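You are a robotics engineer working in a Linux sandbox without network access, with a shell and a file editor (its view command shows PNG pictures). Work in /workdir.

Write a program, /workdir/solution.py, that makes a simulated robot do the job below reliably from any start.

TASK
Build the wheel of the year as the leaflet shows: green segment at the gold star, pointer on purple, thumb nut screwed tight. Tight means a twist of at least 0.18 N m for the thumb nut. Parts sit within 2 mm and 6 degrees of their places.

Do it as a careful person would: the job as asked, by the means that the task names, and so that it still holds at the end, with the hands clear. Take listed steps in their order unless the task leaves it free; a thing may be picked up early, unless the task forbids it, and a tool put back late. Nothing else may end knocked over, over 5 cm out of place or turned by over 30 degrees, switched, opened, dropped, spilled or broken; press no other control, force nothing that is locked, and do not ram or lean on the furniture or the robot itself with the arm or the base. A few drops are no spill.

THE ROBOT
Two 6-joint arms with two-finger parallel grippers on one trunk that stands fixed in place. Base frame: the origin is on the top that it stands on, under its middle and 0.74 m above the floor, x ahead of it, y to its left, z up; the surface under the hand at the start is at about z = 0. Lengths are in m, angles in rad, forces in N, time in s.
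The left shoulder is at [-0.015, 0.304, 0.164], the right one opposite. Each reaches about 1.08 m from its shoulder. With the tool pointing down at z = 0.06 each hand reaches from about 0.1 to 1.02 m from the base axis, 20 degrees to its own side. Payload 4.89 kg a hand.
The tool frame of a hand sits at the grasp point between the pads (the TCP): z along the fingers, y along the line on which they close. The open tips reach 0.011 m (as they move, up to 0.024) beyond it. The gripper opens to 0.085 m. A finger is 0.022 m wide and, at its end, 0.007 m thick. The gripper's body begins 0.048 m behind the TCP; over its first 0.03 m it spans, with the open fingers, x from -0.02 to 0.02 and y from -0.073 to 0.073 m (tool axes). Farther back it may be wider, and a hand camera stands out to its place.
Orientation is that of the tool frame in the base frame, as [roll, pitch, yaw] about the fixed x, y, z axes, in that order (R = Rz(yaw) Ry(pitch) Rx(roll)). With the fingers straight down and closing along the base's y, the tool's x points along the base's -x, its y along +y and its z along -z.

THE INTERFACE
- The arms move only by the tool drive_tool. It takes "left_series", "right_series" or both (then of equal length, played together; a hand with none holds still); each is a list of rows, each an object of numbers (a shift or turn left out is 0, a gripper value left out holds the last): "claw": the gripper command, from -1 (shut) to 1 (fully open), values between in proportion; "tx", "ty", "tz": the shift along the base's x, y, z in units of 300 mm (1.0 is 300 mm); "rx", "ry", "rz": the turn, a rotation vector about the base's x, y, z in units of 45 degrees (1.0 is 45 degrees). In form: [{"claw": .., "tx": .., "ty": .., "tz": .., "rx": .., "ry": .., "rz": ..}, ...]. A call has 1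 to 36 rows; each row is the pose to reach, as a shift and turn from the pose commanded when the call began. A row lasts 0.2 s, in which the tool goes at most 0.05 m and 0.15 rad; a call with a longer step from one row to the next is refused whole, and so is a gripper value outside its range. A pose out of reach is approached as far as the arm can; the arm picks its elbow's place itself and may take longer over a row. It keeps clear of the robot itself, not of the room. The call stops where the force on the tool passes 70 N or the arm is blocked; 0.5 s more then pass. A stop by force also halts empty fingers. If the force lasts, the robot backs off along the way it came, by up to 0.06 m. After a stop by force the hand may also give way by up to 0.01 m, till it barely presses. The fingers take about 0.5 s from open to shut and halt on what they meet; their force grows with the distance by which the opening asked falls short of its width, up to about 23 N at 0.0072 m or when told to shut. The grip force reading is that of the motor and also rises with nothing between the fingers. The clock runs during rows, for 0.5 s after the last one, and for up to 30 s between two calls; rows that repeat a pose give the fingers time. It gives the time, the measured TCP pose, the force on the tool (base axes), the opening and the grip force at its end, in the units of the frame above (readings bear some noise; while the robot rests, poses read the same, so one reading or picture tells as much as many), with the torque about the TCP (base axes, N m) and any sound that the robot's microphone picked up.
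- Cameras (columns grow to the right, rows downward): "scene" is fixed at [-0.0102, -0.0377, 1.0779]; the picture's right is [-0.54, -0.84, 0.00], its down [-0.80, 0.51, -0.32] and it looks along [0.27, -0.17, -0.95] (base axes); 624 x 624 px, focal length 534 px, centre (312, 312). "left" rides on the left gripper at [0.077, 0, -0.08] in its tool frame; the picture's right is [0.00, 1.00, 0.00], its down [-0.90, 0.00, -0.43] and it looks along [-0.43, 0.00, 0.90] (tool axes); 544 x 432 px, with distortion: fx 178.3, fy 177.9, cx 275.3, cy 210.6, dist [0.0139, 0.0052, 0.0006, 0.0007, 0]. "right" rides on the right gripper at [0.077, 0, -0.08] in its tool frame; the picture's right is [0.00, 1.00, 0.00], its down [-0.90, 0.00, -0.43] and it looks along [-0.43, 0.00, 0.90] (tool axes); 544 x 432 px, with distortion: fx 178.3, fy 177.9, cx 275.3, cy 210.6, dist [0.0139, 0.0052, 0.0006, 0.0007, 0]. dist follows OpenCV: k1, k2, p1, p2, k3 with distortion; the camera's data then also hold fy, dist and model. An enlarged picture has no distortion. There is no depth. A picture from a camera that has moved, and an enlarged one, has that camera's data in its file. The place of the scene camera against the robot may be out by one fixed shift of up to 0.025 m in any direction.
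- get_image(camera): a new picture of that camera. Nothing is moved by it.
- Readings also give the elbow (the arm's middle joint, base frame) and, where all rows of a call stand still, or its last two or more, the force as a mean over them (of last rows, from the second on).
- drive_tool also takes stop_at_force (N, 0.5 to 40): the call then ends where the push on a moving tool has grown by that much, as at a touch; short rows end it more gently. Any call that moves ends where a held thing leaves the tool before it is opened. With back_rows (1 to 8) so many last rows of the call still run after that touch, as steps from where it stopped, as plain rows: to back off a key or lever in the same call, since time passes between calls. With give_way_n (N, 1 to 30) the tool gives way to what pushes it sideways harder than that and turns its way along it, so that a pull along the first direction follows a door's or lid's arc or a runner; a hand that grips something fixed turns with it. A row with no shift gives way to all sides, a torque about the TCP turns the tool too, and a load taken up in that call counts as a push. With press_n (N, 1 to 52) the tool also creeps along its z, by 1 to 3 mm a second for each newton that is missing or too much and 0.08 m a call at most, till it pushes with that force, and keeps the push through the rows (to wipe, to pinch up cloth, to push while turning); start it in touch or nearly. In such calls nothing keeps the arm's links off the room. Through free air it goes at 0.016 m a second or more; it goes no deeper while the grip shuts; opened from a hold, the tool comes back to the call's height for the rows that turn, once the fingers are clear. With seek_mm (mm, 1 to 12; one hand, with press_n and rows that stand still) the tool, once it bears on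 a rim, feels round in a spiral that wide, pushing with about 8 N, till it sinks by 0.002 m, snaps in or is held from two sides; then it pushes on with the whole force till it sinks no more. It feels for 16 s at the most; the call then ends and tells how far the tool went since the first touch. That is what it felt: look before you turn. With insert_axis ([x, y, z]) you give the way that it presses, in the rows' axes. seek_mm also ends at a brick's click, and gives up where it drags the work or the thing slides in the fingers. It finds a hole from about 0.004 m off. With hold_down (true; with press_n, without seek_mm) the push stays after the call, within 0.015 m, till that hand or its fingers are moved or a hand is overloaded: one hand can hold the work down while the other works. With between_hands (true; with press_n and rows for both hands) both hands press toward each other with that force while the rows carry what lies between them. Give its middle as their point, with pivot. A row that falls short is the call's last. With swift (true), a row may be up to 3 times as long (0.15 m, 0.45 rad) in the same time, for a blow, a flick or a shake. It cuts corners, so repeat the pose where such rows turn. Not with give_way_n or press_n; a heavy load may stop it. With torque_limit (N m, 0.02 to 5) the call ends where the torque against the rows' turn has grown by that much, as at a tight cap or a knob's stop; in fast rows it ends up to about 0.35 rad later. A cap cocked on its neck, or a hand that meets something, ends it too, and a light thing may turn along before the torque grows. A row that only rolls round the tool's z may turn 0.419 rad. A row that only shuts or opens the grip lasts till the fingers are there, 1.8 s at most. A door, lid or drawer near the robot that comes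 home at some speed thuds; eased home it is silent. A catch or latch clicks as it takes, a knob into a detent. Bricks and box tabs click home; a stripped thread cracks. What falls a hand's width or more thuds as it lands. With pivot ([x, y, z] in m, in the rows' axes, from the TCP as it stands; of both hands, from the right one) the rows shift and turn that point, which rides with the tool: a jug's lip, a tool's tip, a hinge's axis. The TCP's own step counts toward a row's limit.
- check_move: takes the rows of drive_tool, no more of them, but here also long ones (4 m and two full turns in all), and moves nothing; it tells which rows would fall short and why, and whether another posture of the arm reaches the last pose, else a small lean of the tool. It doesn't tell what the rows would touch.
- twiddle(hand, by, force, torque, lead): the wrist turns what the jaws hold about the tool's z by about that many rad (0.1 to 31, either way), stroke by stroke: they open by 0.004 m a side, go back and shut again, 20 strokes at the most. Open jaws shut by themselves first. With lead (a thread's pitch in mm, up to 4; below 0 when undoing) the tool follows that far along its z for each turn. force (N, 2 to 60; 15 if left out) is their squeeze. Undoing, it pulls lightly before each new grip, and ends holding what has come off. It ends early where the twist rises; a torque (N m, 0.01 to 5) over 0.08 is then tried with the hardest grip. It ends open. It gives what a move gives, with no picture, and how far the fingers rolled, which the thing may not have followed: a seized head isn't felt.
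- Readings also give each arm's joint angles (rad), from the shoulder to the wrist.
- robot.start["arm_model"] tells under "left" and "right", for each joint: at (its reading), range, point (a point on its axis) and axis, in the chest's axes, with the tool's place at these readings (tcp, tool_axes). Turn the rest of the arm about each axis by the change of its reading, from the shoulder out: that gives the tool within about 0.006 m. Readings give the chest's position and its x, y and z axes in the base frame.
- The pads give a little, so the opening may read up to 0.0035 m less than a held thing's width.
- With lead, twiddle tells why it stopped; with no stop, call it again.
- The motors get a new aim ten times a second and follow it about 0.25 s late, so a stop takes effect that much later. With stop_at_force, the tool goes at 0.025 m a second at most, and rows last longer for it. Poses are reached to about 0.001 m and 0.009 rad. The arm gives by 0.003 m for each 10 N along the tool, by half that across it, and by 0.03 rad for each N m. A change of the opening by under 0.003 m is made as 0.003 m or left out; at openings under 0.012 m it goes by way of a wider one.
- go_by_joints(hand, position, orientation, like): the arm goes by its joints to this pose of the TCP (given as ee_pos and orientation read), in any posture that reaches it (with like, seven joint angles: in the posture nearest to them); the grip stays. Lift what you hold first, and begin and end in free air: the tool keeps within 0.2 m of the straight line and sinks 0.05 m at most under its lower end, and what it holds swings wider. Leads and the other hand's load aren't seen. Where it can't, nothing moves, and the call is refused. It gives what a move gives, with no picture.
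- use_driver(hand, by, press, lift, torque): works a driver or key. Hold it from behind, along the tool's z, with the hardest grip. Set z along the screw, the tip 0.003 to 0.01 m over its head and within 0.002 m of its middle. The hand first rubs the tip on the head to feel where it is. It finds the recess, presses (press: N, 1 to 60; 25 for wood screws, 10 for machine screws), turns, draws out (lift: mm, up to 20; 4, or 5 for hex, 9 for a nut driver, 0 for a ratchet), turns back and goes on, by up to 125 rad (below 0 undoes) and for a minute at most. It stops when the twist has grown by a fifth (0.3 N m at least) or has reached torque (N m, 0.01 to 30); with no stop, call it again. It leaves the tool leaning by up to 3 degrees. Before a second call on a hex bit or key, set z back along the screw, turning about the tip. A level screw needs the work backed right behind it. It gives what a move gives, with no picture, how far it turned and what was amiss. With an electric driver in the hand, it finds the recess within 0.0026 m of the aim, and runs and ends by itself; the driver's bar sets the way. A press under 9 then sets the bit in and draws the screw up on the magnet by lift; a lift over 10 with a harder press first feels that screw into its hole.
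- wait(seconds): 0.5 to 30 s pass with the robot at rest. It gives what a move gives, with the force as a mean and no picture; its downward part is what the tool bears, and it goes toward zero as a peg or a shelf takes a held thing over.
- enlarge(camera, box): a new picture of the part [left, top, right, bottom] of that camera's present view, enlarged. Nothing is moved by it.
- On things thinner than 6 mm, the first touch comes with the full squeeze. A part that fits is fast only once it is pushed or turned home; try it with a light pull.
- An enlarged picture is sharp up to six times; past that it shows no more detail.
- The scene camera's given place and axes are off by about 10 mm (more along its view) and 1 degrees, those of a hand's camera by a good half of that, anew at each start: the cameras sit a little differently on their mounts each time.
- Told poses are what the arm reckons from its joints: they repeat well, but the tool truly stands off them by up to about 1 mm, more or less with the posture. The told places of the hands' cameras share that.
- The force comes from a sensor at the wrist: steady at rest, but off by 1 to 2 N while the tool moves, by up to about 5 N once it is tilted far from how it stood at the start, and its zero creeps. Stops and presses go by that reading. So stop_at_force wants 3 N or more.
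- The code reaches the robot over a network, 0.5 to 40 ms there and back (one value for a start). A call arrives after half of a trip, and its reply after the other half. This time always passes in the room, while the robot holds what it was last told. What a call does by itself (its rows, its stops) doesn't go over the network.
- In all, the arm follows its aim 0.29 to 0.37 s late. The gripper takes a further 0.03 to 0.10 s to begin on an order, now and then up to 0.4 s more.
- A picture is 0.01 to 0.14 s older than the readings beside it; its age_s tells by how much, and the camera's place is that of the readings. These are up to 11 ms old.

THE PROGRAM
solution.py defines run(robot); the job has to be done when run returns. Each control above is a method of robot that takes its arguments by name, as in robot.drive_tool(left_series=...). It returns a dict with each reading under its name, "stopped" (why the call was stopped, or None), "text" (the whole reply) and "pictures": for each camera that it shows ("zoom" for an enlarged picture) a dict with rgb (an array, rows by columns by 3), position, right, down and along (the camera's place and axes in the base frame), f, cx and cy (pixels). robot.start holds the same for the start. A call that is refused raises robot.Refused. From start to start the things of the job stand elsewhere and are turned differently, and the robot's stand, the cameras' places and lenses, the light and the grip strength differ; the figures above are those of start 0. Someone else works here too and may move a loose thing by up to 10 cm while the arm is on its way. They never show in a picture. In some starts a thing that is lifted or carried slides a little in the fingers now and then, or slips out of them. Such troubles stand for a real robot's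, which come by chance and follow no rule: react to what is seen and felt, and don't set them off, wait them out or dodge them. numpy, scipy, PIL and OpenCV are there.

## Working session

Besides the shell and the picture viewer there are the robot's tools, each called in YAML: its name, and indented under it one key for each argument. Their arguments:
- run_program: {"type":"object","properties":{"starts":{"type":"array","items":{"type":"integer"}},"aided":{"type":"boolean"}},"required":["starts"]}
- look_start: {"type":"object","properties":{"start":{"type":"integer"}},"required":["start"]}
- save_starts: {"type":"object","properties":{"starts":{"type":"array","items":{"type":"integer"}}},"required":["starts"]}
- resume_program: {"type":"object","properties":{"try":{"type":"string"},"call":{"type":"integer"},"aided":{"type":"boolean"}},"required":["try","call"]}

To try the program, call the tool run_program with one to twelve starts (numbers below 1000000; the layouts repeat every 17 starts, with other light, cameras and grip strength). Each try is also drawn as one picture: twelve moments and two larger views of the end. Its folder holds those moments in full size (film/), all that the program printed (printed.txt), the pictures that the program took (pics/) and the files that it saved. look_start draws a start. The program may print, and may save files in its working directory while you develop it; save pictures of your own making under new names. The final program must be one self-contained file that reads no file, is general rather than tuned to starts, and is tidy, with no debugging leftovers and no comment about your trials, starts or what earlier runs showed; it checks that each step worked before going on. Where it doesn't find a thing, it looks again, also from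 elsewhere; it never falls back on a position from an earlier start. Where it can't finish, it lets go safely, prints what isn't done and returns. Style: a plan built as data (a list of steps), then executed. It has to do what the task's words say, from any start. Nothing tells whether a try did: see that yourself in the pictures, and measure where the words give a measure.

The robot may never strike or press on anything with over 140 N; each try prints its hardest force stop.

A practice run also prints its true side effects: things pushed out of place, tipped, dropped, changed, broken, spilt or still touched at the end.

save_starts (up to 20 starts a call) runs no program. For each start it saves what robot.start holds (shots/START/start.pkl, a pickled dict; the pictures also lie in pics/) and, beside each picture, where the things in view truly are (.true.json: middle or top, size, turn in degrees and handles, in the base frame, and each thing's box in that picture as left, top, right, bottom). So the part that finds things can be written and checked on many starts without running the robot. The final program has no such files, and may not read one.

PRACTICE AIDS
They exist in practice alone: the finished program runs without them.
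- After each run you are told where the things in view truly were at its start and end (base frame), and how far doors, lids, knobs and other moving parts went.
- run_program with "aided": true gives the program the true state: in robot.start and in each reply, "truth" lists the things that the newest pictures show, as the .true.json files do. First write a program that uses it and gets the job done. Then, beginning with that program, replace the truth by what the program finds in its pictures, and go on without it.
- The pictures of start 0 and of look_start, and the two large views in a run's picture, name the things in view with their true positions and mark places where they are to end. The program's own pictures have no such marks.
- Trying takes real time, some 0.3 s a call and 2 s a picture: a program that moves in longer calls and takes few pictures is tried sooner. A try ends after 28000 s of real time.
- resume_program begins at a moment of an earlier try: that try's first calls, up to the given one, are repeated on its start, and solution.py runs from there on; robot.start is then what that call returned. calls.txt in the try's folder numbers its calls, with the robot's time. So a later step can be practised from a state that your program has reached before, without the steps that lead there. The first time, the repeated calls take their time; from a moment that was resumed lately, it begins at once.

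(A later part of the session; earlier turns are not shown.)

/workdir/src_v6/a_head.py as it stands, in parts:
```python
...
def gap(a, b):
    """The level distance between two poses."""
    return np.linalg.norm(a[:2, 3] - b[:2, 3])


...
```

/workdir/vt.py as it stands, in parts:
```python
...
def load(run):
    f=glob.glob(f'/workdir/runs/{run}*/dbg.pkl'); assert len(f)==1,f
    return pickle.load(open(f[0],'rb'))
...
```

```bash
cd /workdir && for s in 71 77 79 81; do echo "#### $s"; awk '/== DROP pointer/{f=1} f' runs/022_start$s/log.txt | grep -v "check:" | cut -c1-230 | head -48; done
```

```text
#### 71
 536.4 == DROP pointer [-28.1, -0.4, 66.0, 0.1, -0.1, 45.1]
 537.5 drive l set_opening/_drop_place 1 [242.7, 56.7, 91.2] w 0.0469 F [0.3, 0.6, -0.9] j6 1.504  
 538.7 drive l _drop_place/mount 3 [242.3, 56.2, 131.7] w 0.0469 F [0.0, 0.0, -0.9] j6 1.506  
 540.0 drive l set_opening/_drop_place 1 [242.3, 56.2, 131.6] w 0.0 F [-0.2, 0.2, -1.0] j6 1.506  
 540.0 !! mount Setback('dropped on purpose')
 540.0 == mount pointer real 801
 541.0 wait l clear_hand/mount 0 [242.3, 56.2, 131.6] w 0.0 F [0.1, 0.0, -0.7] j6 1.506  
 542.2 drive l set_opening/let_go 1 [242.3, 56.2, 131.6] w 0.0851 F [-0.2, 0.3, -0.8] j6 1.506  
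 543.7 drive l let_go/clear_hand 4 [242.4, 56.5, 191.3] w 0.0851 F [0.2, 0.9, -0.7] j6 1.506  
 543.7 == find_again real 804
 544.9 drive l travel/visit 3 [259.1, 67.4, 200.3] w 0.0851 F [-0.2, 0.7, -0.7] j6 1.304  
 547.8 drive l travel/visit 11 [258.8, 44.5, 199.4] w 0.0851 F [0.4, 0.8, -0.6] j6 0.143  
 547.8    last part [239.5, 64.8, 27.2, -42.6, -6.0, 41.5] 0 [0.4 0.4] [([0.254, 0.083, 0.034], 45), ([0.42, -0.262, 0.009], 0)]
 547.8 == plan_grip pointer real 816
 547.8 !! plan_grip OutOfReach('neither arm reaches the pointer part')
 547.8 == plan_grip pointer real 816
 547.8    grip left [9.5, -2.9, 26.5, -0.0, 42.0, -22.5] 0.037 part [239.5, 64.8, 27.2, -42.6, -6.0, 41.5] (0.24+0.01j)
 556.2 drive l travel/pick 9 [234.2, 81.5, 115.1] w 0.0851 F [-2.0, -0.3, 0.0] j6 0.274  
 556.2   fit#80 check_place POINTER q=0.93 [239.6, 64.0, 27.8, -42.6, -5.9, 41.7] d [-0.4, -0.9, 0.0, 0.0, -0.0, 0.2]
 556.2   fit#80 check_place POINTER_OVER q=0.71 [239.6, 64.0, 27.8, -42.6, -5.9, 41.7] d [-0.4, -0.9, 0.0, 0.0, -0.0, 0.2]
 557.6 drive l pick/move 3 [227.1, 88.0, 61.7] w 0.0532 F [-2.1, 2.1, 2.4] j6 0.274  
 557.6   fit#81 check_place POINTER q=0.84 [239.3, 63.7, 27.8, -42.7, -5.4, 42.2] d [-0.4, -0.2, -0.0, -0.0, 0.0, 0.7]
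 557.6   fit#81 check_place POINTER_OVER q=0.66 [240.2, 64.2, 28.1, -42.7, -5.6, 41.9] d [0.7, -0.3, 0.0, 0.0, -0.0, 0.3]
 558.6 drive l pick/move 5 [227.7, 87.3, 61.4] w 0.0524 F [-2.1, -0.6, 1.2] j6 0.274 stopped in row 2 (left hand): the force on the tool changed by as much as was asked 
 559.5 drive l set_opening/let_go 1 [226.8, 87.7, 61.7] w 0.0524 F [-1.6, 0.3, 1.2] j6 0.274  
 560.9 drive l let_go/pick 4 [226.2, 87.9, 121.7] w 0.0513 F [-2.4, -0.1, -1.4] j6 0.274  
 560.9 !! mount Setback('the fingers did not get round the pointer part')
 560.9 == mount pointer real 843
 560.9 == plan_grip pointer real 843
 560.9 !! plan_grip OutOfReach('neither arm reaches the pointer part')
 560.9 == plan_grip pointer real 844
 560.9    grip left [0.9, -5.9, 26.0, 0.0, 15.0, -135.0] 0.045 part [239.3, 63.7, 27.8, -42.7, -5.4, 42.2] (0.24+0.01j)
 565.4 drive l travel/pick 17 [229.7, 72.1, 114.9] w 0.0513 F [1.0, 1.1, -0.8] j6 -0.695  
 565.4   fit#82 check_place POINTER q=0.91 [239.9, 64.7, 27.6, -42.6, -5.8, 41.8] d [1.1, 0.5, 0.0, 0.0, -0.0, -0.5]
 565.4   fit#82 check_place POINTER_OVER q=0.65 [240.1, 64.8, 27.6, -42.6, -5.8, 41.8] d [1.3, 0.5, 0.0, -0.0, -0.0, -0.5]
 566.7 drive l pick/move 3 [221.7, 80.6, 63.4] w 0.0612 F [-2.7, 0.1, 4.5] j6 -0.686  
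 566.7   fit#83 check_place POINTER q=0.82 [240.1, 64.3, 28.0, -42.7, -5.5, 42.1] d [-0.0, -0.6, 0.0, -0.0, -0.0, 0.5]
 566.7   fit#83 check_place POINTER_OVER q=0.75 [240.1, 64.3, 28.0, -42.7, -5.5, 42.1] d [-0.0, -0.6, 0.0, -0.0, -0.0, 0.5]
 567.9 drive l pick/move 6 [222.7, 80.3, 62.1] w 0.0607 F [0.8, 0.6, 0.8] j6 -0.688 stopped in row 3 (left hand): the force on the tool changed by as much as was asked 
 568.8 drive l set_opening/let_go 1 [222.5, 80.4, 62.1] w 0.0607 F [1.0, 0.8, 1.1] j6 -0.688  
 570.2 drive l let_go/pick 4 [222.6, 81.3, 122.2] w 0.0596 F [0.5, 1.4, -1.4] j6 -0.691  
 570.2 !! mount Setback('the fingers did not get round the pointer part')
 570.2 == mount pointer real 869
 570.2 == plan_grip pointer real 869
 570.2 !! plan_grip OutOfReach('neither arm reaches the pointer part')
 570.2 == plan_grip pointer real 869
 570.2    grip left [0.9, -5.9, 26.0, 0.0, 15.0, -135.0] 0.045 part [240.1, 64.3, 28.0, -42.7, -5.5, 42.1] (0.24+0.01j)
 571.9 drive l travel/pick 3 [230.4, 72.7, 115.7] w 0.0596 F [0.1, 1.4, -1.2] j6 -0.698  
#### 77
 481.6 == DROP pointer [-7.1, 11.4, 65.4, -0.2, 0.0, 44.8]
 482.7 drive l set_opening/_drop_place 1 [302.7, 44.8, 90.8] w 0.0468 F [-0.5, 0.3, -0.2] j6 1.487  
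 483.9 drive l _drop_place/mount 3 [302.3, 45.1, 130.9] w 0.0468 F [-0.7, 0.3, -0.9] j6 1.487  
 485.2 drive l set_opening/_drop_place 1 [302.3, 45.0, 130.9] w 0.0 F [-0.7, 0.3, -0.7] j6 1.487  
 485.2 !! mount Setback('dropped on purpose')
 485.2 == mount pointer real 714
 486.2 wait l clear_hand/mount 0 [302.3, 45.1, 130.9] w 0.0 F [-0.9, 0.0, -0.7] j6 1.487  
 487.7 drive l set_opening/let_go 1 [302.3, 45.1, 130.8] w 0.0852 F [-0.9, 0.2, -0.9] j6 1.487  
 489.2 drive l let_go/clear_hand 4 [302.1, 45.1, 191.4] w 0.0852 F [-0.7, 0.2, -0.8] j6 1.487  
 489.2 == find_again real 718
 490.5 drive l travel/visit 3 [318.5, 57.5, 200.3] w 0.0852 F [-0.8, -0.1, -0.5] j6 1.299  
 493.5 drive l travel/visit 11 [319.2, 34.5, 199.7] w 0.0852 F [-0.5, 0.3, -0.8] j6 0.136  
 493.5    last part [288.6, 57.4, 27.5, -38.3, -8.5, 18.6] 0 [0.29 0.29] [([0.309, 0.069, 0.035], 41), ([0.456, -0.243, 0.009], 0)]
 493.5 == plan_grip pointer real 729
 493.5 !! plan_grip OutOfReach('neither arm reaches the pointer part')
 493.5 == plan_grip pointer real 729
 493.5    grip left [-3.2, -2.3, 27.0, 0.0, 15.0, -157.5] 0.037 part [288.6, 57.4, 27.5, -38.3, -8.5, 18.6] (0.03-0.06j)
 503.2 drive l travel/pick 17 [278.2, 69.5, 114.6] w 0.0852 F [-1.3, 0.5, -2.0] j6 -1.693  
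 503.2   fit#88 check_place POINTER q=0.90 [289.3, 57.4, 27.8, -38.3, -8.4, 18.7] d [0.7, -0.2, 0.0, 0.0, -0.0, 0.2]
 503.2   fit#88 check_place POINTER_OVER q=0.79 [289.3, 57.4, 27.8, -38.3, -8.4, 18.7] d [0.7, -0.2, 0.0, 0.0, 0.0, 0.2]
 504.6 drive l pick/move 3 [272.4, 78.4, 62.2] w 0.0528 F [-3.3, 2.9, 3.1] j6 -1.703  
 504.6   fit#89 check_place POINTER q=0.91 [289.2, 57.7, 27.6, -38.3, -8.2, 18.9] d [-0.0, 0.3, 0.0, -0.0, 0.0, 0.3]
 504.6   fit#89 check_place POINTER_OVER q=0.78 [289.1, 57.5, 27.7, -38.3, -8.1, 19.1] d [-0.2, 0.2, 0.0, 0.0, -0.0, 0.4]
 506.4 drive l pick/move 6 [276.3, 72.7, 55.2] w 0.054 F [-1.8, 0.4, 1.3] j6 -1.688 stopped in row 5 (left hand): the force on the tool changed by as much as was asked 
 507.3 drive l set_opening/let_go 1 [276.3, 72.7, 55.1] w 0.054 F [-1.8, 0.5, 1.3] j6 -1.688  
 508.8 drive l let_go/pick 4 [276.0, 73.6, 114.3] w 0.052 F [-1.8, 1.0, -2.6] j6 -1.688  
 508.8 !! mount Setback('the fingers did not get round the pointer part')
 508.8 == mount pointer real 751
 508.8 == plan_grip pointer real 751
 508.8 !! plan_grip OutOfReach('neither arm reaches the pointer part')
 508.8 == plan_grip pointer real 751
 508.8    grip left [-3.2, -2.3, 27.0, 0.0, 15.0, -157.5] 0.037 part [289.2, 57.7, 27.6, -38.3, -8.2, 18.9] (0.12+0.02j)
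 510.3 drive l travel/pick 3 [279.1, 69.0, 115.1] w 0.052 F [-1.8, 0.9, -2.4] j6 -1.684  
 510.3   fit#90 check_place POINTER q=0.93 [289.3, 57.5, 27.7, -38.3, -8.4, 18.8] d [0.1, -0.2, 0.0, 0.0, -0.0, -0.2]
 510.3   fit#90 check_place POINTER_OVER q=0.74 [289.4, 57.6, 27.7, -38.3, -8.4, 18.8] d [0.2, -0.2, 0.0, 0.0, -0.0, -0.2]
 511.7 drive l pick/move 3 [272.3, 78.9, 62.2] w 0.0532 F [-3.6, 3.0, 3.0] j6 -1.695  
 511.7   fit#91 check_place POINTER q=0.86 [289.3, 57.6, 27.7, -38.3, -8.2, 19.0] d [0.0, 0.1, 0.0, -0.0, 0.0, 0.3]
 511.7   fit#91 check_place POINTER_OVER q=0.77 [289.3, 57.5, 27.7, -38.4, -8.1, 19.1] d [-0.0, -0.0, 0.0, 0.0, -0.0, 0.4]
 513.6 drive l pick/move 6 [277.0, 71.9, 54.4] w 0.0536 F [-2.3, 1.0, 2.3] j6 -1.688 stopped in row 6 (left hand): the force on the tool changed by as much as was asked 
 514.4 drive l set_opening/let_go 1 [277.0, 72.0, 54.3] w 0.0536 F [-2.2, 1.0, 1.8] j6 -1.688  
 516.5 drive l let_go/pick 4 [277.4, 71.6, 113.6] w 0.052 F [-1.6, 0.4, -2.4] j6 -1.688  
 516.5 !! mount Setback('the fingers did not get round the pointer part')
 516.5 == mount pointer real 768
 516.5 == plan_grip pointer real 768
 516.5 !! plan_grip OutOfReach('neither arm reaches the pointer part')
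 516.5 == plan_grip pointer real 768
 516.5    grip left [-3.2, -2.3, 27.0, 0.0, 15.0, -157.5] 0.037 part [289.3, 57.6, 27.7, -38.3, -8.2, 19.0] (0.15+0j)
 518.1 drive l travel/pick 3 [278.0, 69.6, 114.4] w 0.052 F [-1.4, 0.4, -2.5] j6 -1.686  
#### 79
 582.9 == DROP pointer [-11.1, 9.8, 66.5, 0.1, -0.2, 44.9]
 583.9 drive l set_opening/_drop_place 1 [280.1, 12.3, 91.1] w 0.0469 F [0.6, 0.0, -1.0] j6 1.429  
 585.2 drive l _drop_place/mount 3 [279.8, 12.6, 130.7] w 0.0469 F [0.3, 0.2, -1.5] j6 1.429  
 586.2 drive l set_opening/_drop_place 1 [279.8, 12.6, 130.6] w 0.0 F [0.5, 0.7, -1.3] j6 1.429  
 586.2 !! mount Setback('dropped on purpose')
 586.2 == mount pointer real 817
 587.2 wait l clear_hand/mount 0 [279.8, 12.6, 130.6] w 0.0 F [0.2, 0.2, -1.0] j6 1.429  
 588.7 drive l set_opening/let_go 1 [279.8, 12.6, 130.6] w 0.0851 F [0.1, 0.2, -1.2] j6 1.429  
 590.1 drive l let_go/clear_hand 4 [279.7, 12.7, 190.8] w 0.0851 F [0.3, 0.6, -1.2] j6 1.429  
 590.1 == find_again real 820
 591.4 drive l travel/visit 3 [297.5, 22.8, 200.1] w 0.0851 F [-0.4, 0.3, -1.0] j6 1.274  
 594.4 drive l travel/visit 11 [294.9, 0.2, 200.0] w 0.0851 F [1.0, 0.3, -0.9] j6 0.106  
 594.4    last part [263.5, 21.2, 27.4, -37.8, -6.1, 25.4] 0 [0.38 0.38] [([0.283, 0.035, 0.034], 41), ([0.447, -0.218, 0.009], 0)]
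 594.4 == plan_grip pointer real 832
 594.4 !! plan_grip OutOfReach('neither arm reaches the pointer part')
 594.4 == plan_grip pointer real 832
 594.4    grip left [0.0, 0.0, 25.1, 0.0, 0.0, 180.0] 0.036 part [263.5, 21.2, 27.4, -37.8, -6.1, 25.4] (0.05-0.06j)
 604.9 drive l travel/pick 19 [255.0, 34.4, 111.8] w 0.0851 F [0.4, -0.5, -0.7] j6 -2.004  
 604.9   fit#86 check_place POINTER q=0.91 [263.6, 21.4, 27.3, -37.8, -6.2, 25.3] d [0.2, 0.2, 0.0, -0.0, 0.0, -0.0]
 604.9   fit#86 check_place POINTER_OVER q=0.75 [263.6, 21.4, 27.3, -37.8, -6.1, 25.3] d [0.2, 0.2, 0.0, -0.0, 0.0, -0.0]
 606.2 drive l pick/move 3 [249.9, 43.5, 60.6] w 0.0508 F [-1.2, 2.2, 4.5] j6 -2.016  
 606.2   fit#87 check_place POINTER q=0.77 [264.2, 21.4, 27.6, -37.8, -5.8, 25.9] d [0.5, -0.4, 0.0, -0.0, -0.0, 0.7]
 606.2   fit#87 check_place POINTER_OVER q=0.65 [264.2, 21.4, 27.6, -37.8, -5.8, 25.8] d [0.6, -0.3, 0.0, -0.0, -0.0, 0.6]
 607.6 drive l pick/move 6 [251.2, 40.0, 58.3] w 0.0508 F [0.1, -2.7, 1.3] j6 -2.012 stopped in row 3 (left hand): the force on the tool changed by as much as was asked 
 608.4 drive l set_opening/let_go 1 [251.3, 41.0, 57.8] w 0.0508 F [-0.1, -1.5, 1.4] j6 -2.002  
 609.7 drive l let_go/pick 3 [249.8, 41.4, 117.4] w 0.0493 F [-0.8, -0.2, -1.0] j6 -2.002  
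 609.7 !! mount Setback('the fingers did not get round the pointer part')
 609.7 == mount pointer real 853
 609.7 == plan_grip pointer real 853
 609.7 !! plan_grip OutOfReach('neither arm reaches the pointer part')
 609.7 == plan_grip pointer real 853
 609.7    grip left [0.0, 0.0, 25.1, 0.0, 0.0, 0.0] 0.036 part [264.2, 21.4, 27.6, -37.8, -5.8, 25.9] (0.05-0.06j)
 615.5 drive l travel/pick 25 [256.6, 33.4, 112.5] w 0.0493 F [-0.8, 0.0, -0.9] j6 1.148  
 615.5   fit#88 check_place POINTER q=0.77 [263.8, 20.9, 27.7, -37.8, -6.0, 25.6] d [-0.5, -0.3, 0.0, -0.0, 0.0, -0.3]
 615.5   fit#88 check_place POINTER_OVER q=0.66 [263.6, 20.9, 27.7, -37.8, -6.0, 25.5] d [-0.7, -0.2, -0.0, -0.0, 0.0, -0.4]
 617.0 drive l pick/move 3 [249.5, 43.6, 60.4] w 0.0508 F [-1.3, 1.6, 4.5] j6 1.129  
 617.0   fit#89 check_place POINTER q=0.79 [263.7, 20.7, 27.8, -37.8, -5.7, 25.9] d [-0.1, -0.2, -0.0, -0.0, 0.0, 0.4]
 617.0   fit#89 check_place POINTER_OVER q=0.68 [263.7, 20.7, 27.8, -37.8, -5.7, 26.0] d [-0.1, -0.3, -0.0, -0.0, 0.0, 0.5]
 618.7 drive l pick/move 6 [253.3, 37.5, 53.7] w 0.0519 F [-0.6, -0.6, 2.3] j6 1.148 stopped in row 5 (left hand): the force on the tool changed by as much as was asked 
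 619.5 drive l set_opening/let_go 1 [253.3, 37.5, 53.6] w 0.0519 F [-0.7, -0.4, 2.0] j6 1.148  
 621.6 drive l let_go/pick 4 [252.0, 37.8, 113.1] w 0.0499 F [-0.6, -0.5, -1.1] j6 1.148  
 621.6 !! mount Setback('the fingers did not get round the pointer part')
 621.6 == mount pointer real 874
 621.6 == plan_grip pointer real 874
 621.6 !! plan_grip OutOfReach('neither arm reaches the pointer part')
 621.6 == plan_grip pointer real 874
 621.6    grip left [0.0, 0.0, 25.1, 0.0, 0.0, 180.0] 0.036 part [263.7, 20.7, 27.8, -37.8, -5.7, 25.9] (0.2-0.06j)
 627.5 drive l travel/pick 25 [256.2, 33.7, 112.1] w 0.0499 F [-1.2, -0.8, -1.3] j6 -1.984  
#### 81
 542.5 == DROP pointer [9.6, -15.8, 65.6, 0.1, 0.2, 45.4]
 543.6 drive l set_opening/_drop_place 1 [276.8, 32.2, 90.6] w 0.0467 F [-0.1, -0.1, -0.5] j6 -1.604  
 544.9 drive l _drop_place/mount 3 [276.5, 32.0, 131.2] w 0.0467 F [-0.2, -0.4, -0.6] j6 -1.604  
 546.2 drive l set_opening/_drop_place 1 [276.5, 32.0, 131.1] w 0.0 F [-0.2, -0.6, -0.6] j6 -1.604  
 546.2 !! mount Setback('dropped on purpose')
 546.2 == mount pointer real 774
 547.2 wait l clear_hand/mount 0 [276.6, 32.0, 131.1] w 0.0 F [-0.2, -0.6, -0.6] j6 -1.604  
 548.7 drive l set_opening/let_go 1 [276.5, 32.0, 131.0] w 0.0853 F [-0.1, -0.5, -0.7] j6 -1.604  
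 550.2 drive l let_go/clear_hand 4 [276.6, 32.1, 190.9] w 0.0853 F [-0.4, -0.4, 0.3] j6 -1.604  
 550.2 == find_again real 777
 553.6 drive l travel/visit 13 [288.4, 15.8, 199.8] w 0.0853 F [-0.3, 0.0, -0.1] j6 -0.199  
 556.6 drive l travel/visit 11 [265.4, 15.7, 200.2] w 0.0853 F [0.1, -0.2, -0.5] j6 -1.353  
 556.6    last part [280.8, 17.4, 26.5, 35.8, -7.3, 50.8] 0 [0.46 0.46] [([0.299, 0.033, 0.034], 38), ([0.421, -0.182, 0.009], 0)]
 556.6 == plan_grip pointer real 792
 556.6 !! plan_grip OutOfReach('neither arm reaches the pointer part')
 556.6 == plan_grip pointer real 792
 556.6    grip left [0.4, -0.9, 24.9, 0.0, 0.0, -157.5] 0.037 part [280.8, 17.4, 26.5, 35.8, -7.3, 50.8] (0.13+0.08j)
 564.4 drive l travel/pick 7 [291.5, 6.0, 111.4] w 0.0853 F [-1.0, -0.6, 0.3] j6 -1.014  
 564.4   fit#88 check_place POINTER q=0.96 [280.6, 17.6, 26.7, 35.8, -7.4, 50.9] d [0.0, 0.3, 0.0, -0.0, -0.0, 0.2]
 564.4   fit#88 check_place POINTER_OVER q=0.74 [280.5, 17.6, 26.7, 35.8, -7.4, 50.9] d [-0.0, 0.4, 0.0, -0.0, 0.0, 0.1]
 565.8 drive l pick/move 3 [297.9, -1.8, 59.2] w 0.0531 F [2.5, -0.5, 4.8] j6 -1.005  
 565.8   fit#89 check_place POINTER q=0.85 [280.3, 17.8, 26.9, 35.8, -7.3, 50.8] d [0.0, 0.4, 0.0, -0.0, 0.0, -0.2]
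 565.8   fit#89 check_place POINTER_OVER q=0.68 [280.2, 17.8, 27.0, 35.8, -7.3, 50.7] d [-0.1, 0.5, 0.0, -0.0, 0.0, -0.3]
 567.1 drive l pick/move 6 [296.6, -0.2, 57.2] w 0.0528 F [-1.7, 0.4, 2.2] j6 -1.009 stopped in row 3 (left hand): the force on the tool changed by as much as was asked 
 568.0 drive l set_opening/let_go 1 [296.4, -0.3, 57.7] w 0.0528 F [-1.3, -0.2, 2.3] j6 -1.009  
 569.5 drive l let_go/pick 4 [296.4, -0.5, 117.2] w 0.0513 F [-0.1, -1.1, 0.3] j6 -1.009  
 569.5 !! mount Setback('the fingers did not get round the pointer part')
 569.5 == mount pointer real 816
 569.5 == plan_grip pointer real 816
 569.5 !! plan_grip OutOfReach('neither arm reaches the pointer part')
 569.5 == plan_grip pointer real 816
 569.5    grip left [0.4, -0.9, 24.9, 0.0, 0.0, 22.5] 0.037 part [280.3, 17.8, 26.9, 35.8, -7.3, 50.8] (0.17+0.08j)
 575.4 drive l travel/pick 25 [290.7, 6.3, 111.4] w 0.0513 F [-0.1, -0.9, 0.2] j6 2.129  
 575.4   fit#90 check_place POINTER q=0.86 [280.3, 17.8, 27.0, 35.8, -7.4, 50.9] d [-0.0, 0.1, 0.0, -0.0, -0.0, 0.1]
 575.4   fit#90 check_place POINTER_OVER q=0.59 [280.2, 17.8, 27.0, 35.8, -7.3, 50.8] d [-0.1, 0.1, 0.0, -0.0, -0.0, -0.0]
 576.8 drive l pick/move 3 [297.8, -0.7, 59.9] w 0.0531 F [2.6, -0.2, 4.8] j6 2.133  
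 576.8   fit#91 check_place POINTER q=0.74 [280.1, 17.5, 26.9, 35.8, -7.3, 50.7] d [-0.3, -0.0, 0.0, 0.0, 0.0, -0.2]
 576.8   fit#91 check_place POINTER_OVER q=0.64 [279.9, 17.6, 27.0, 35.9, -7.1, 50.6] d [-0.4, 0.1, -0.0, 0.0, 0.0, -0.5]
 578.1 drive l pick/move 6 [296.5, 0.2, 57.8] w 0.0528 F [-2.4, -0.1, 2.4] j6 2.131 stopped in row 3 (left hand): the force on the tool changed by as much as was asked 
 579.0 drive l set_opening/let_go 1 [296.6, 0.0, 58.7] w 0.0528 F [-1.8, -0.2, 2.2] j6 2.131  
 580.5 drive l let_go/pick 4 [296.3, 0.2, 118.8] w 0.0513 F [-0.1, -0.1, -0.3] j6 2.131  
 580.5 !! mount Setback('the fingers did not get round the pointer part')
 580.5 == mount pointer real 839
 580.5 == plan_grip pointer real 839
 580.5 !! plan_grip OutOfReach('neither arm reaches the pointer part')
 580.5 == plan_grip pointer real 839
 580.5    grip left [0.0, 0.0, 25.1, 0.0, 0.0, 0.0] 0.036 part [280.1, 17.5, 26.9, 35.8, -7.3, 50.7] (0.17+0.08j)
 582.4 drive l travel/pick 5 [290.1, 6.5, 111.3] w 0.0513 F [-0.3, -0.6, -0.4] j6 1.731  
```

View /workdir/runs/022_start71/film.png

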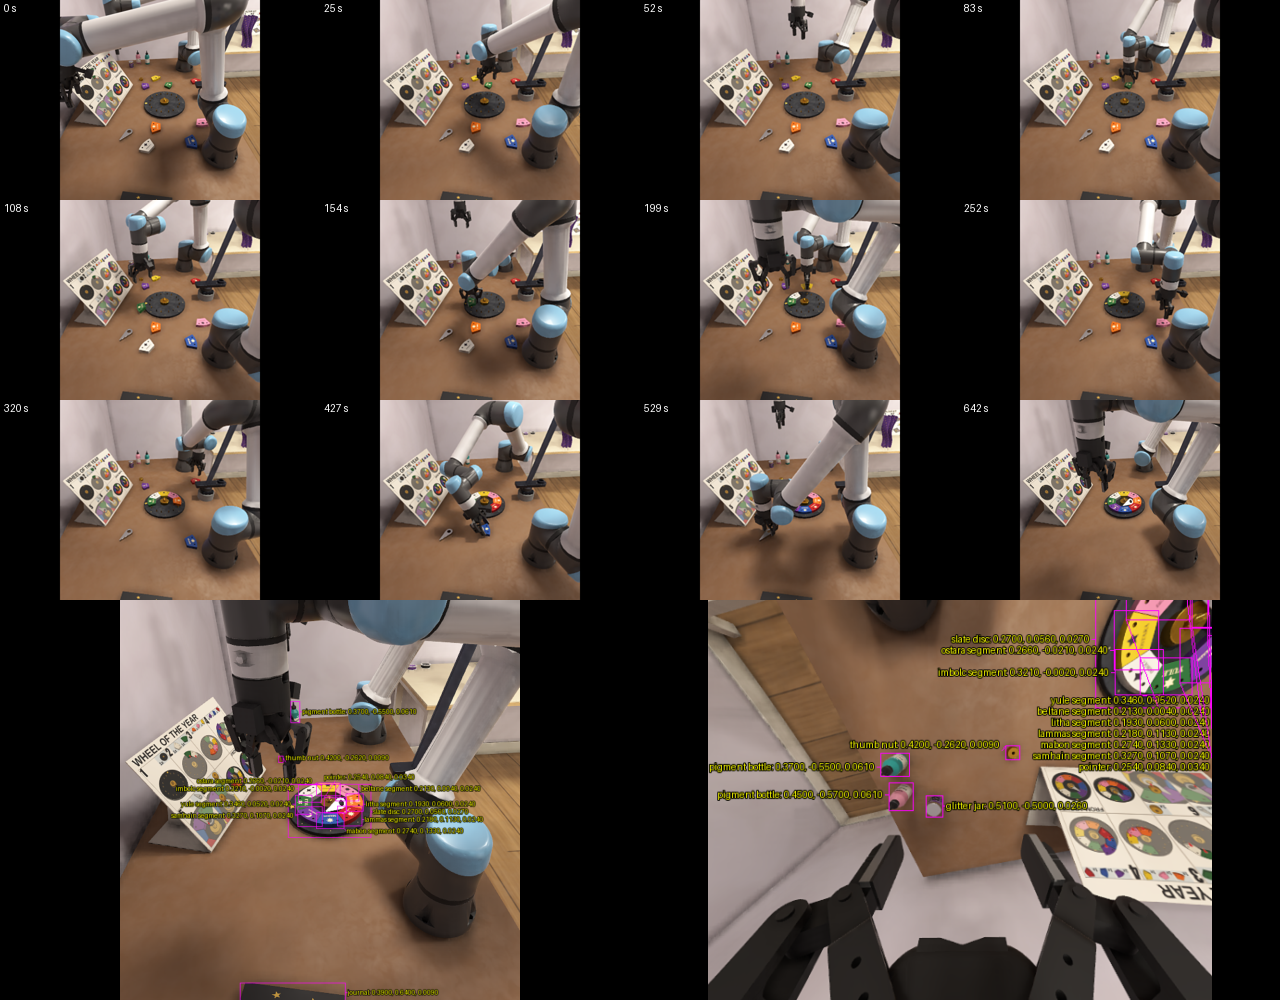

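```bash
cd /workdir && cat vt.py | head -60; awk '/== DROP nut/{f=1} f' runs/022_start75/log.txt | grep -E "last part|grip |pick/|!!" | cut -c1-220 | head -60; python3 - <<'E'
import pickle,cv2,numpy as np
ims=[]
for s,i in ((71,81),(77,89),(79,87),(81,89),(75,-3),(75,-20)):
    L=pickle.load(open(f'runs/022_start{s}/dbg.pkl','rb'))['log']
    im=cv2.imdecode(L[i]['png'],1)[...,::-1]
    ims.append(cv2.resize(im,(500,500)))
cv2.imwrite('view/gap.png',np.vstack([np.hstack(ims[:3]),np.hstack(ims[3:])]))
E
```

```text
import pickle,numpy as np,cv2,time,glob,json
exec(''.join(open(f).read() for f in sorted(glob.glob('/workdir/src/[a-z]_*.py'))))
np.set_printoptions(precision=2,suppress=True,linewidth=160)
NOM=shift(0.0769,0,-0.0805)@turn(-0.3491,-0.3491,1.5421)
def mk(z,err=np.eye(4),w=0.085): return View(z,err,told_camera(z)@inverse(NOM),w)
def mv(e,err=np.eye(4)): return View(e['pic'],err,e['tool'],e['opening'])
def draw(v,items=(),mask=True,size=(544,435),text=None):
    im=v.rgb.copy()
    if mask: im[cv2.morphologyEx(v.clear,cv2.MORPH_GRADIENT,np.ones((2,2),np.uint8))>0]=(0,255,255)
    for sh,p in items:
        for u in v.project(apply(p,sh.edges[sh.edges[:,6]==0,:3])):
            if abs(u).max()<2000: cv2.circle(im,(int(round(u[0]*8)),int(round(u[1]*8))),6,(0,255,0),-1,cv2.LINE_AA,3)
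    k=min(size[0]/im.shape[1],size[1]/im.shape[0]); im=cv2.resize(im,None,fx=k,fy=k,interpolation=cv2.INTER_AREA)[:size[1],:size[0]]
    out=np.zeros((size[1],size[0],3),np.uint8); out[:im.shape[0],:im.shape[1]]=im
    if text: cv2.putText(out,text,(3,14),0,0.45,(255,255,0),1)
    return out
def sheet(ims,name='view/a.png',w=3):
    ims=list(ims)
    while len(ims)%w: ims.append(np.zeros_like(ims[0]))
    cv2.imwrite(name,np.vstack([np.hstack(ims[i:i+w]) for i in range(0,len(ims),w)])[:,:,::-1])
def v6(p): return np.r_[p[:3,3]*1000,np.degrees(Rotation.from_matrix(p[:3,:3]).as_euler('xyz'))]
class _A: pass
def load(run):
    f=glob.glob(f'/workdir/runs/{run}*/dbg.pkl'); assert len(f)==1,f
    return pickle.load(open(f[0],'rb'))
def dv(e):
    a=_A(); a.mount_error,a.table_colour,a.pose,a.opening=e['err'],e['table'],e['tool'],e['opening']
    return View(dict(e['pic'],rgb=cv2.imdecode(e['png'],1)),a)
def mk(z,err=np.eye(4),w=0.085):
    a=_A(); a.mount_error,a.table_colour,a.pose,a.opening=err,None,told_camera(z)@inverse(NOM),w
    return View(z,a)
def crop(v,sh,p,half=0.055,size=400,dots=True,text=None,mask=True):
    c=apply(p,np.r_[sh.outline.min(0)/2+sh.outline.max(0)/2,sh.height]); u=v.project(c); r=half/v.pixel_size(c); k=size/2/r
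    M=np.array([[k,0,size/2-k*u[0]],[0,k,size/2-k*u[1]]]); im=cv2.warpAffine(v.rgb,M,(size,size),flags=cv2.INTER_CUBIC)
    if mask: im[cv2.morphologyEx(cv2.warpAffine(v.clear,M,(size,size)),cv2.MORPH_GRADIENT,np.ones((2,2),np.uint8))>0]=(0,255,255)
    if dots:
        for e,q in zip(sh.edges,v.project(apply(p,sh.edges[:,:3]))@M[:,:2].T+M[:,2]):
            cv2.circle(im,(int(round(q[0]*8)),int(round(q[1]*8))),8,(255,0,0) if e[6] else (0,255,0),-1,cv2.LINE_AA,3)
    if text: cv2.putText(im,text,(3,14),0,0.45,(255,255,0),1)
    return im
 547.5 !! mount Setback('dropped on purpose')
 556.6    last part [236.7, 5.4, 15.9, -20.0, -0.4, 2.4] 2 [0.41 0.41] [([0.287, 0.028, 0.038], 0), ([0.236, 0.011, 0.03], 90)]
 556.6 == plan_grip nut real 761
 565.7    grip left [-5.4, -5.4, 27.9, 0.0, 30.0, -135.0] 0.032 part [236.7, 5.4, 15.9, -20.0, -0.4, 2.4] (0.54+0.4j)
 574.8 drive l pick/move 3 [229.5, 21.0, 76.2] w 0.0476 F [0.7, 0.7, 0.3] j6 -1.213  
 576.7 drive l pick/move 10 [229.8, 14.9, 61.6] w 0.0452 F [0.1, 0.2, 1.6] j6 -1.201 stopped in row 6 (left hand): the force on the tool changed by as much as was asked 
 581.1 !! turn_over Setback('the fingers did not get round the nut part')
 581.1 !! mount Setback('the fingers did not get round the nut part')
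 581.1 == plan_grip nut real 793
 581.1    grip left [-5.4, -5.4, 27.9, 0.0, 30.0, -135.0] 0.032 part [235.8, 4.7, 16.1, -20.0, 0.1, 3.8] (0.79+0.23j)
 584.1 drive l pick/move 3 [229.9, 22.1, 75.7] w 0.0463 F [0.7, 0.3, 0.5] j6 -1.368  
 585.9 drive l pick/move 10 [230.6, 17.1, 62.6] w 0.0463 F [-0.5, 0.6, 1.7] j6 -1.365 stopped in row 6 (left hand): the force on the tool changed by as much as was asked 
 590.1 !! turn_over Setback('the fingers did not get round the nut part')
 590.1 !! mount Setback('the fingers did not get round the nut part')
 590.1 == plan_grip nut real 811
 590.1    grip left [-2.8, -2.8, 27.5, 0.0, 15.0, -135.0] 0.032 part [237.6, 5.3, 15.9, -19.7, -3.3, -5.5] (0.79+0.23j)
 593.1 drive l pick/move 3 [231.5, 31.4, 71.9] w 0.0461 F [0.4, 0.1, 1.4] j6 -1.401  
 594.9 drive l pick/move 10 [232.0, 27.5, 60.2] w 0.0461 F [0.9, -0.4, 2.5] j6 -1.447 stopped in row 5 (left hand): the force on the tool changed by as much as was asked 
 600.5 !! turn_over Setback('the fingers did not get round the nut part')
 600.5 !! mount Setback('the fingers did not get round the nut part')
 600.5 == plan_grip nut real 835
 600.5    grip left [0.0, 0.0, 25.5, 0.0, 0.0, -45.0] 0.032 part [236.1, 14.2, 12.7, -19.8, -2.5, -3.4] (0.79+0.23j)
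 609.4    last part [243.6, 15.8, 0.9, 8.4, 7.4, 163.4] 2 [0.32 0.32] [([0.288, 0.028, 0.038], 0), ([0.238, 0.019, 0.03], 90)]
 609.4 !! turn_over Setback('the part was not where it had been seen')
 609.4 !! mount Setback('the part was not where it had been seen')
 609.4 == plan_grip nut real 851
 609.4    grip left [0.0, 0.0, 25.4, 0.0, 0.0, 157.5] 0.033 part [243.6, 15.8, 0.9, 8.4, 7.4, 163.4] (0.53+0.42j)
 622.2    last part [238.6, 25.3, 17.9, -27.6, -0.5, 163.3] 2 [0.35 0.35] [([0.288, 0.028, 0.038], 0), ([0.238, 0.019, 0.03], 90)]
 622.2 !! turn_over Setback('the part was not where it had been seen')
 622.2 !! mount Setback('the part was not where it had been seen')
 622.2 == plan_grip nut real 870
 622.2    grip left [5.4, -5.4, 27.9, 0.0, 30.0, -45.0] 0.032 part [238.6, 25.3, 17.9, -27.6, -0.5, 163.3] (0.55+0.35j)
 635.1 drive l pick/move 3 [227.8, 4.1, 74.3] w 0.0468 F [0.5, 0.6, 0.6] j6 2.969  
 637.0 drive l pick/move 10 [230.1, 10.2, 62.8] w 0.0468 F [0.2, 0.4, 1.5] j6 2.965 stopped in row 6 (left hand): the force on the tool changed by as much as was asked 
 641.8 !! turn_over Setback('the fingers did not get round the nut part')
 641.8 !! mount Setback('the fingers did not get round the nut part')
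 641.8 == plan_grip nut real 897
 641.8    grip left [0.0, 0.0, 25.4, 0.0, 0.0, -157.5] 0.033 part [239.6, 24.8, 17.8, -27.6, -0.6, 163.1] (0.79+0.3j)
 647.6 drive l pick/move 3 [233.4, -7.9, 66.8] w 0.0468 F [0.9, -0.5, 0.2] j6 1.337  
 648.9 drive l pick/move 10 [234.3, -7.0, 64.8] w 0.0468 F [0.6, 0.1, -0.3] j6 1.337 stopped in row 3 (left hand): the force on the tool changed by as much as was asked 
 651.2 !! turn_over Setback('the fingers did not get round the nut part')
 651.2 !! mount Setback('the fingers did not get round the nut part')
 651.2 == plan_grip nut real 913
 651.2    grip left [2.8, 2.8, 27.5, 0.0, 15.0, 45.0] 0.032 part [240.7, 20.0, 15.5, -27.3, 3.7, 171.2] (0.79+0.3j)
 658.2 drive l pick/move 3 [226.4, -10.0, 67.1] w 0.0468 F [0.1, -0.1, -0.8] j6 -1.361  
 660.2 drive l pick/move 10 [228.3, -3.8, 52.8] w 0.0468 F [0.9, -1.2, -1.5] j6 -1.344 stopped in row 7 (left hand): the force on the tool changed by as much as was asked 
 665.1 !! turn_over Setback('the fingers did not get round the nut part')
 665.1 !! mount Setback('the fingers did not get round the nut part')
 665.1 == plan_grip nut real 937
 665.1    grip left [0.0, 0.0, 25.5, 0.0, 0.0, -135.0] 0.032 part [237.8, 18.1, 14.1, -27.5, 1.4, 166.9] (0.79+0.3j)
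 672.5 drive l pick/move 3 [232.4, -5.6, 68.3] w 0.0463 F [0.4, -0.8, 0.0] j6 1.677  
 674.2 drive l pick/move 10 [234.2, 0.2, 59.2] w 0.0468 F [-0.6, -1.6, 0.3] j6 1.688 stopped in row 5 (left hand): the force on the tool changed by as much as was asked 
 678.0 !! turn_over Setback('the fingers did not get round the nut part')
 678.0 !! mount Setback('the fingers did not get round the nut part')
 678.0 == plan_grip nut real 956
 678.0    grip left [0.0, 0.0, 25.4, 0.0, 0.0, 22.5] 0.033 part [240.6, 22.5, 16.7, -27.4, 2.9, 169.7] (0.79+0.3j)
 685.8 drive l pick/move 3 [232.9, -3.1, 69.5] w 0.0463 F [0.4, 0.1, -0.1] j6 -1.78  
 687.6 drive l pick/move 10 [234.3, 1.8, 58.9] w 0.0463 F [0.6, -1.1, 0.2] j6 -1.808 stopped in row 6 (left hand): the force on the tool changed by as much as was asked 
 691.8 !! turn_over Setback('the fingers did not get round the nut part')
 691.8 !! mount Setback('the fingers did not get round the nut part')
```

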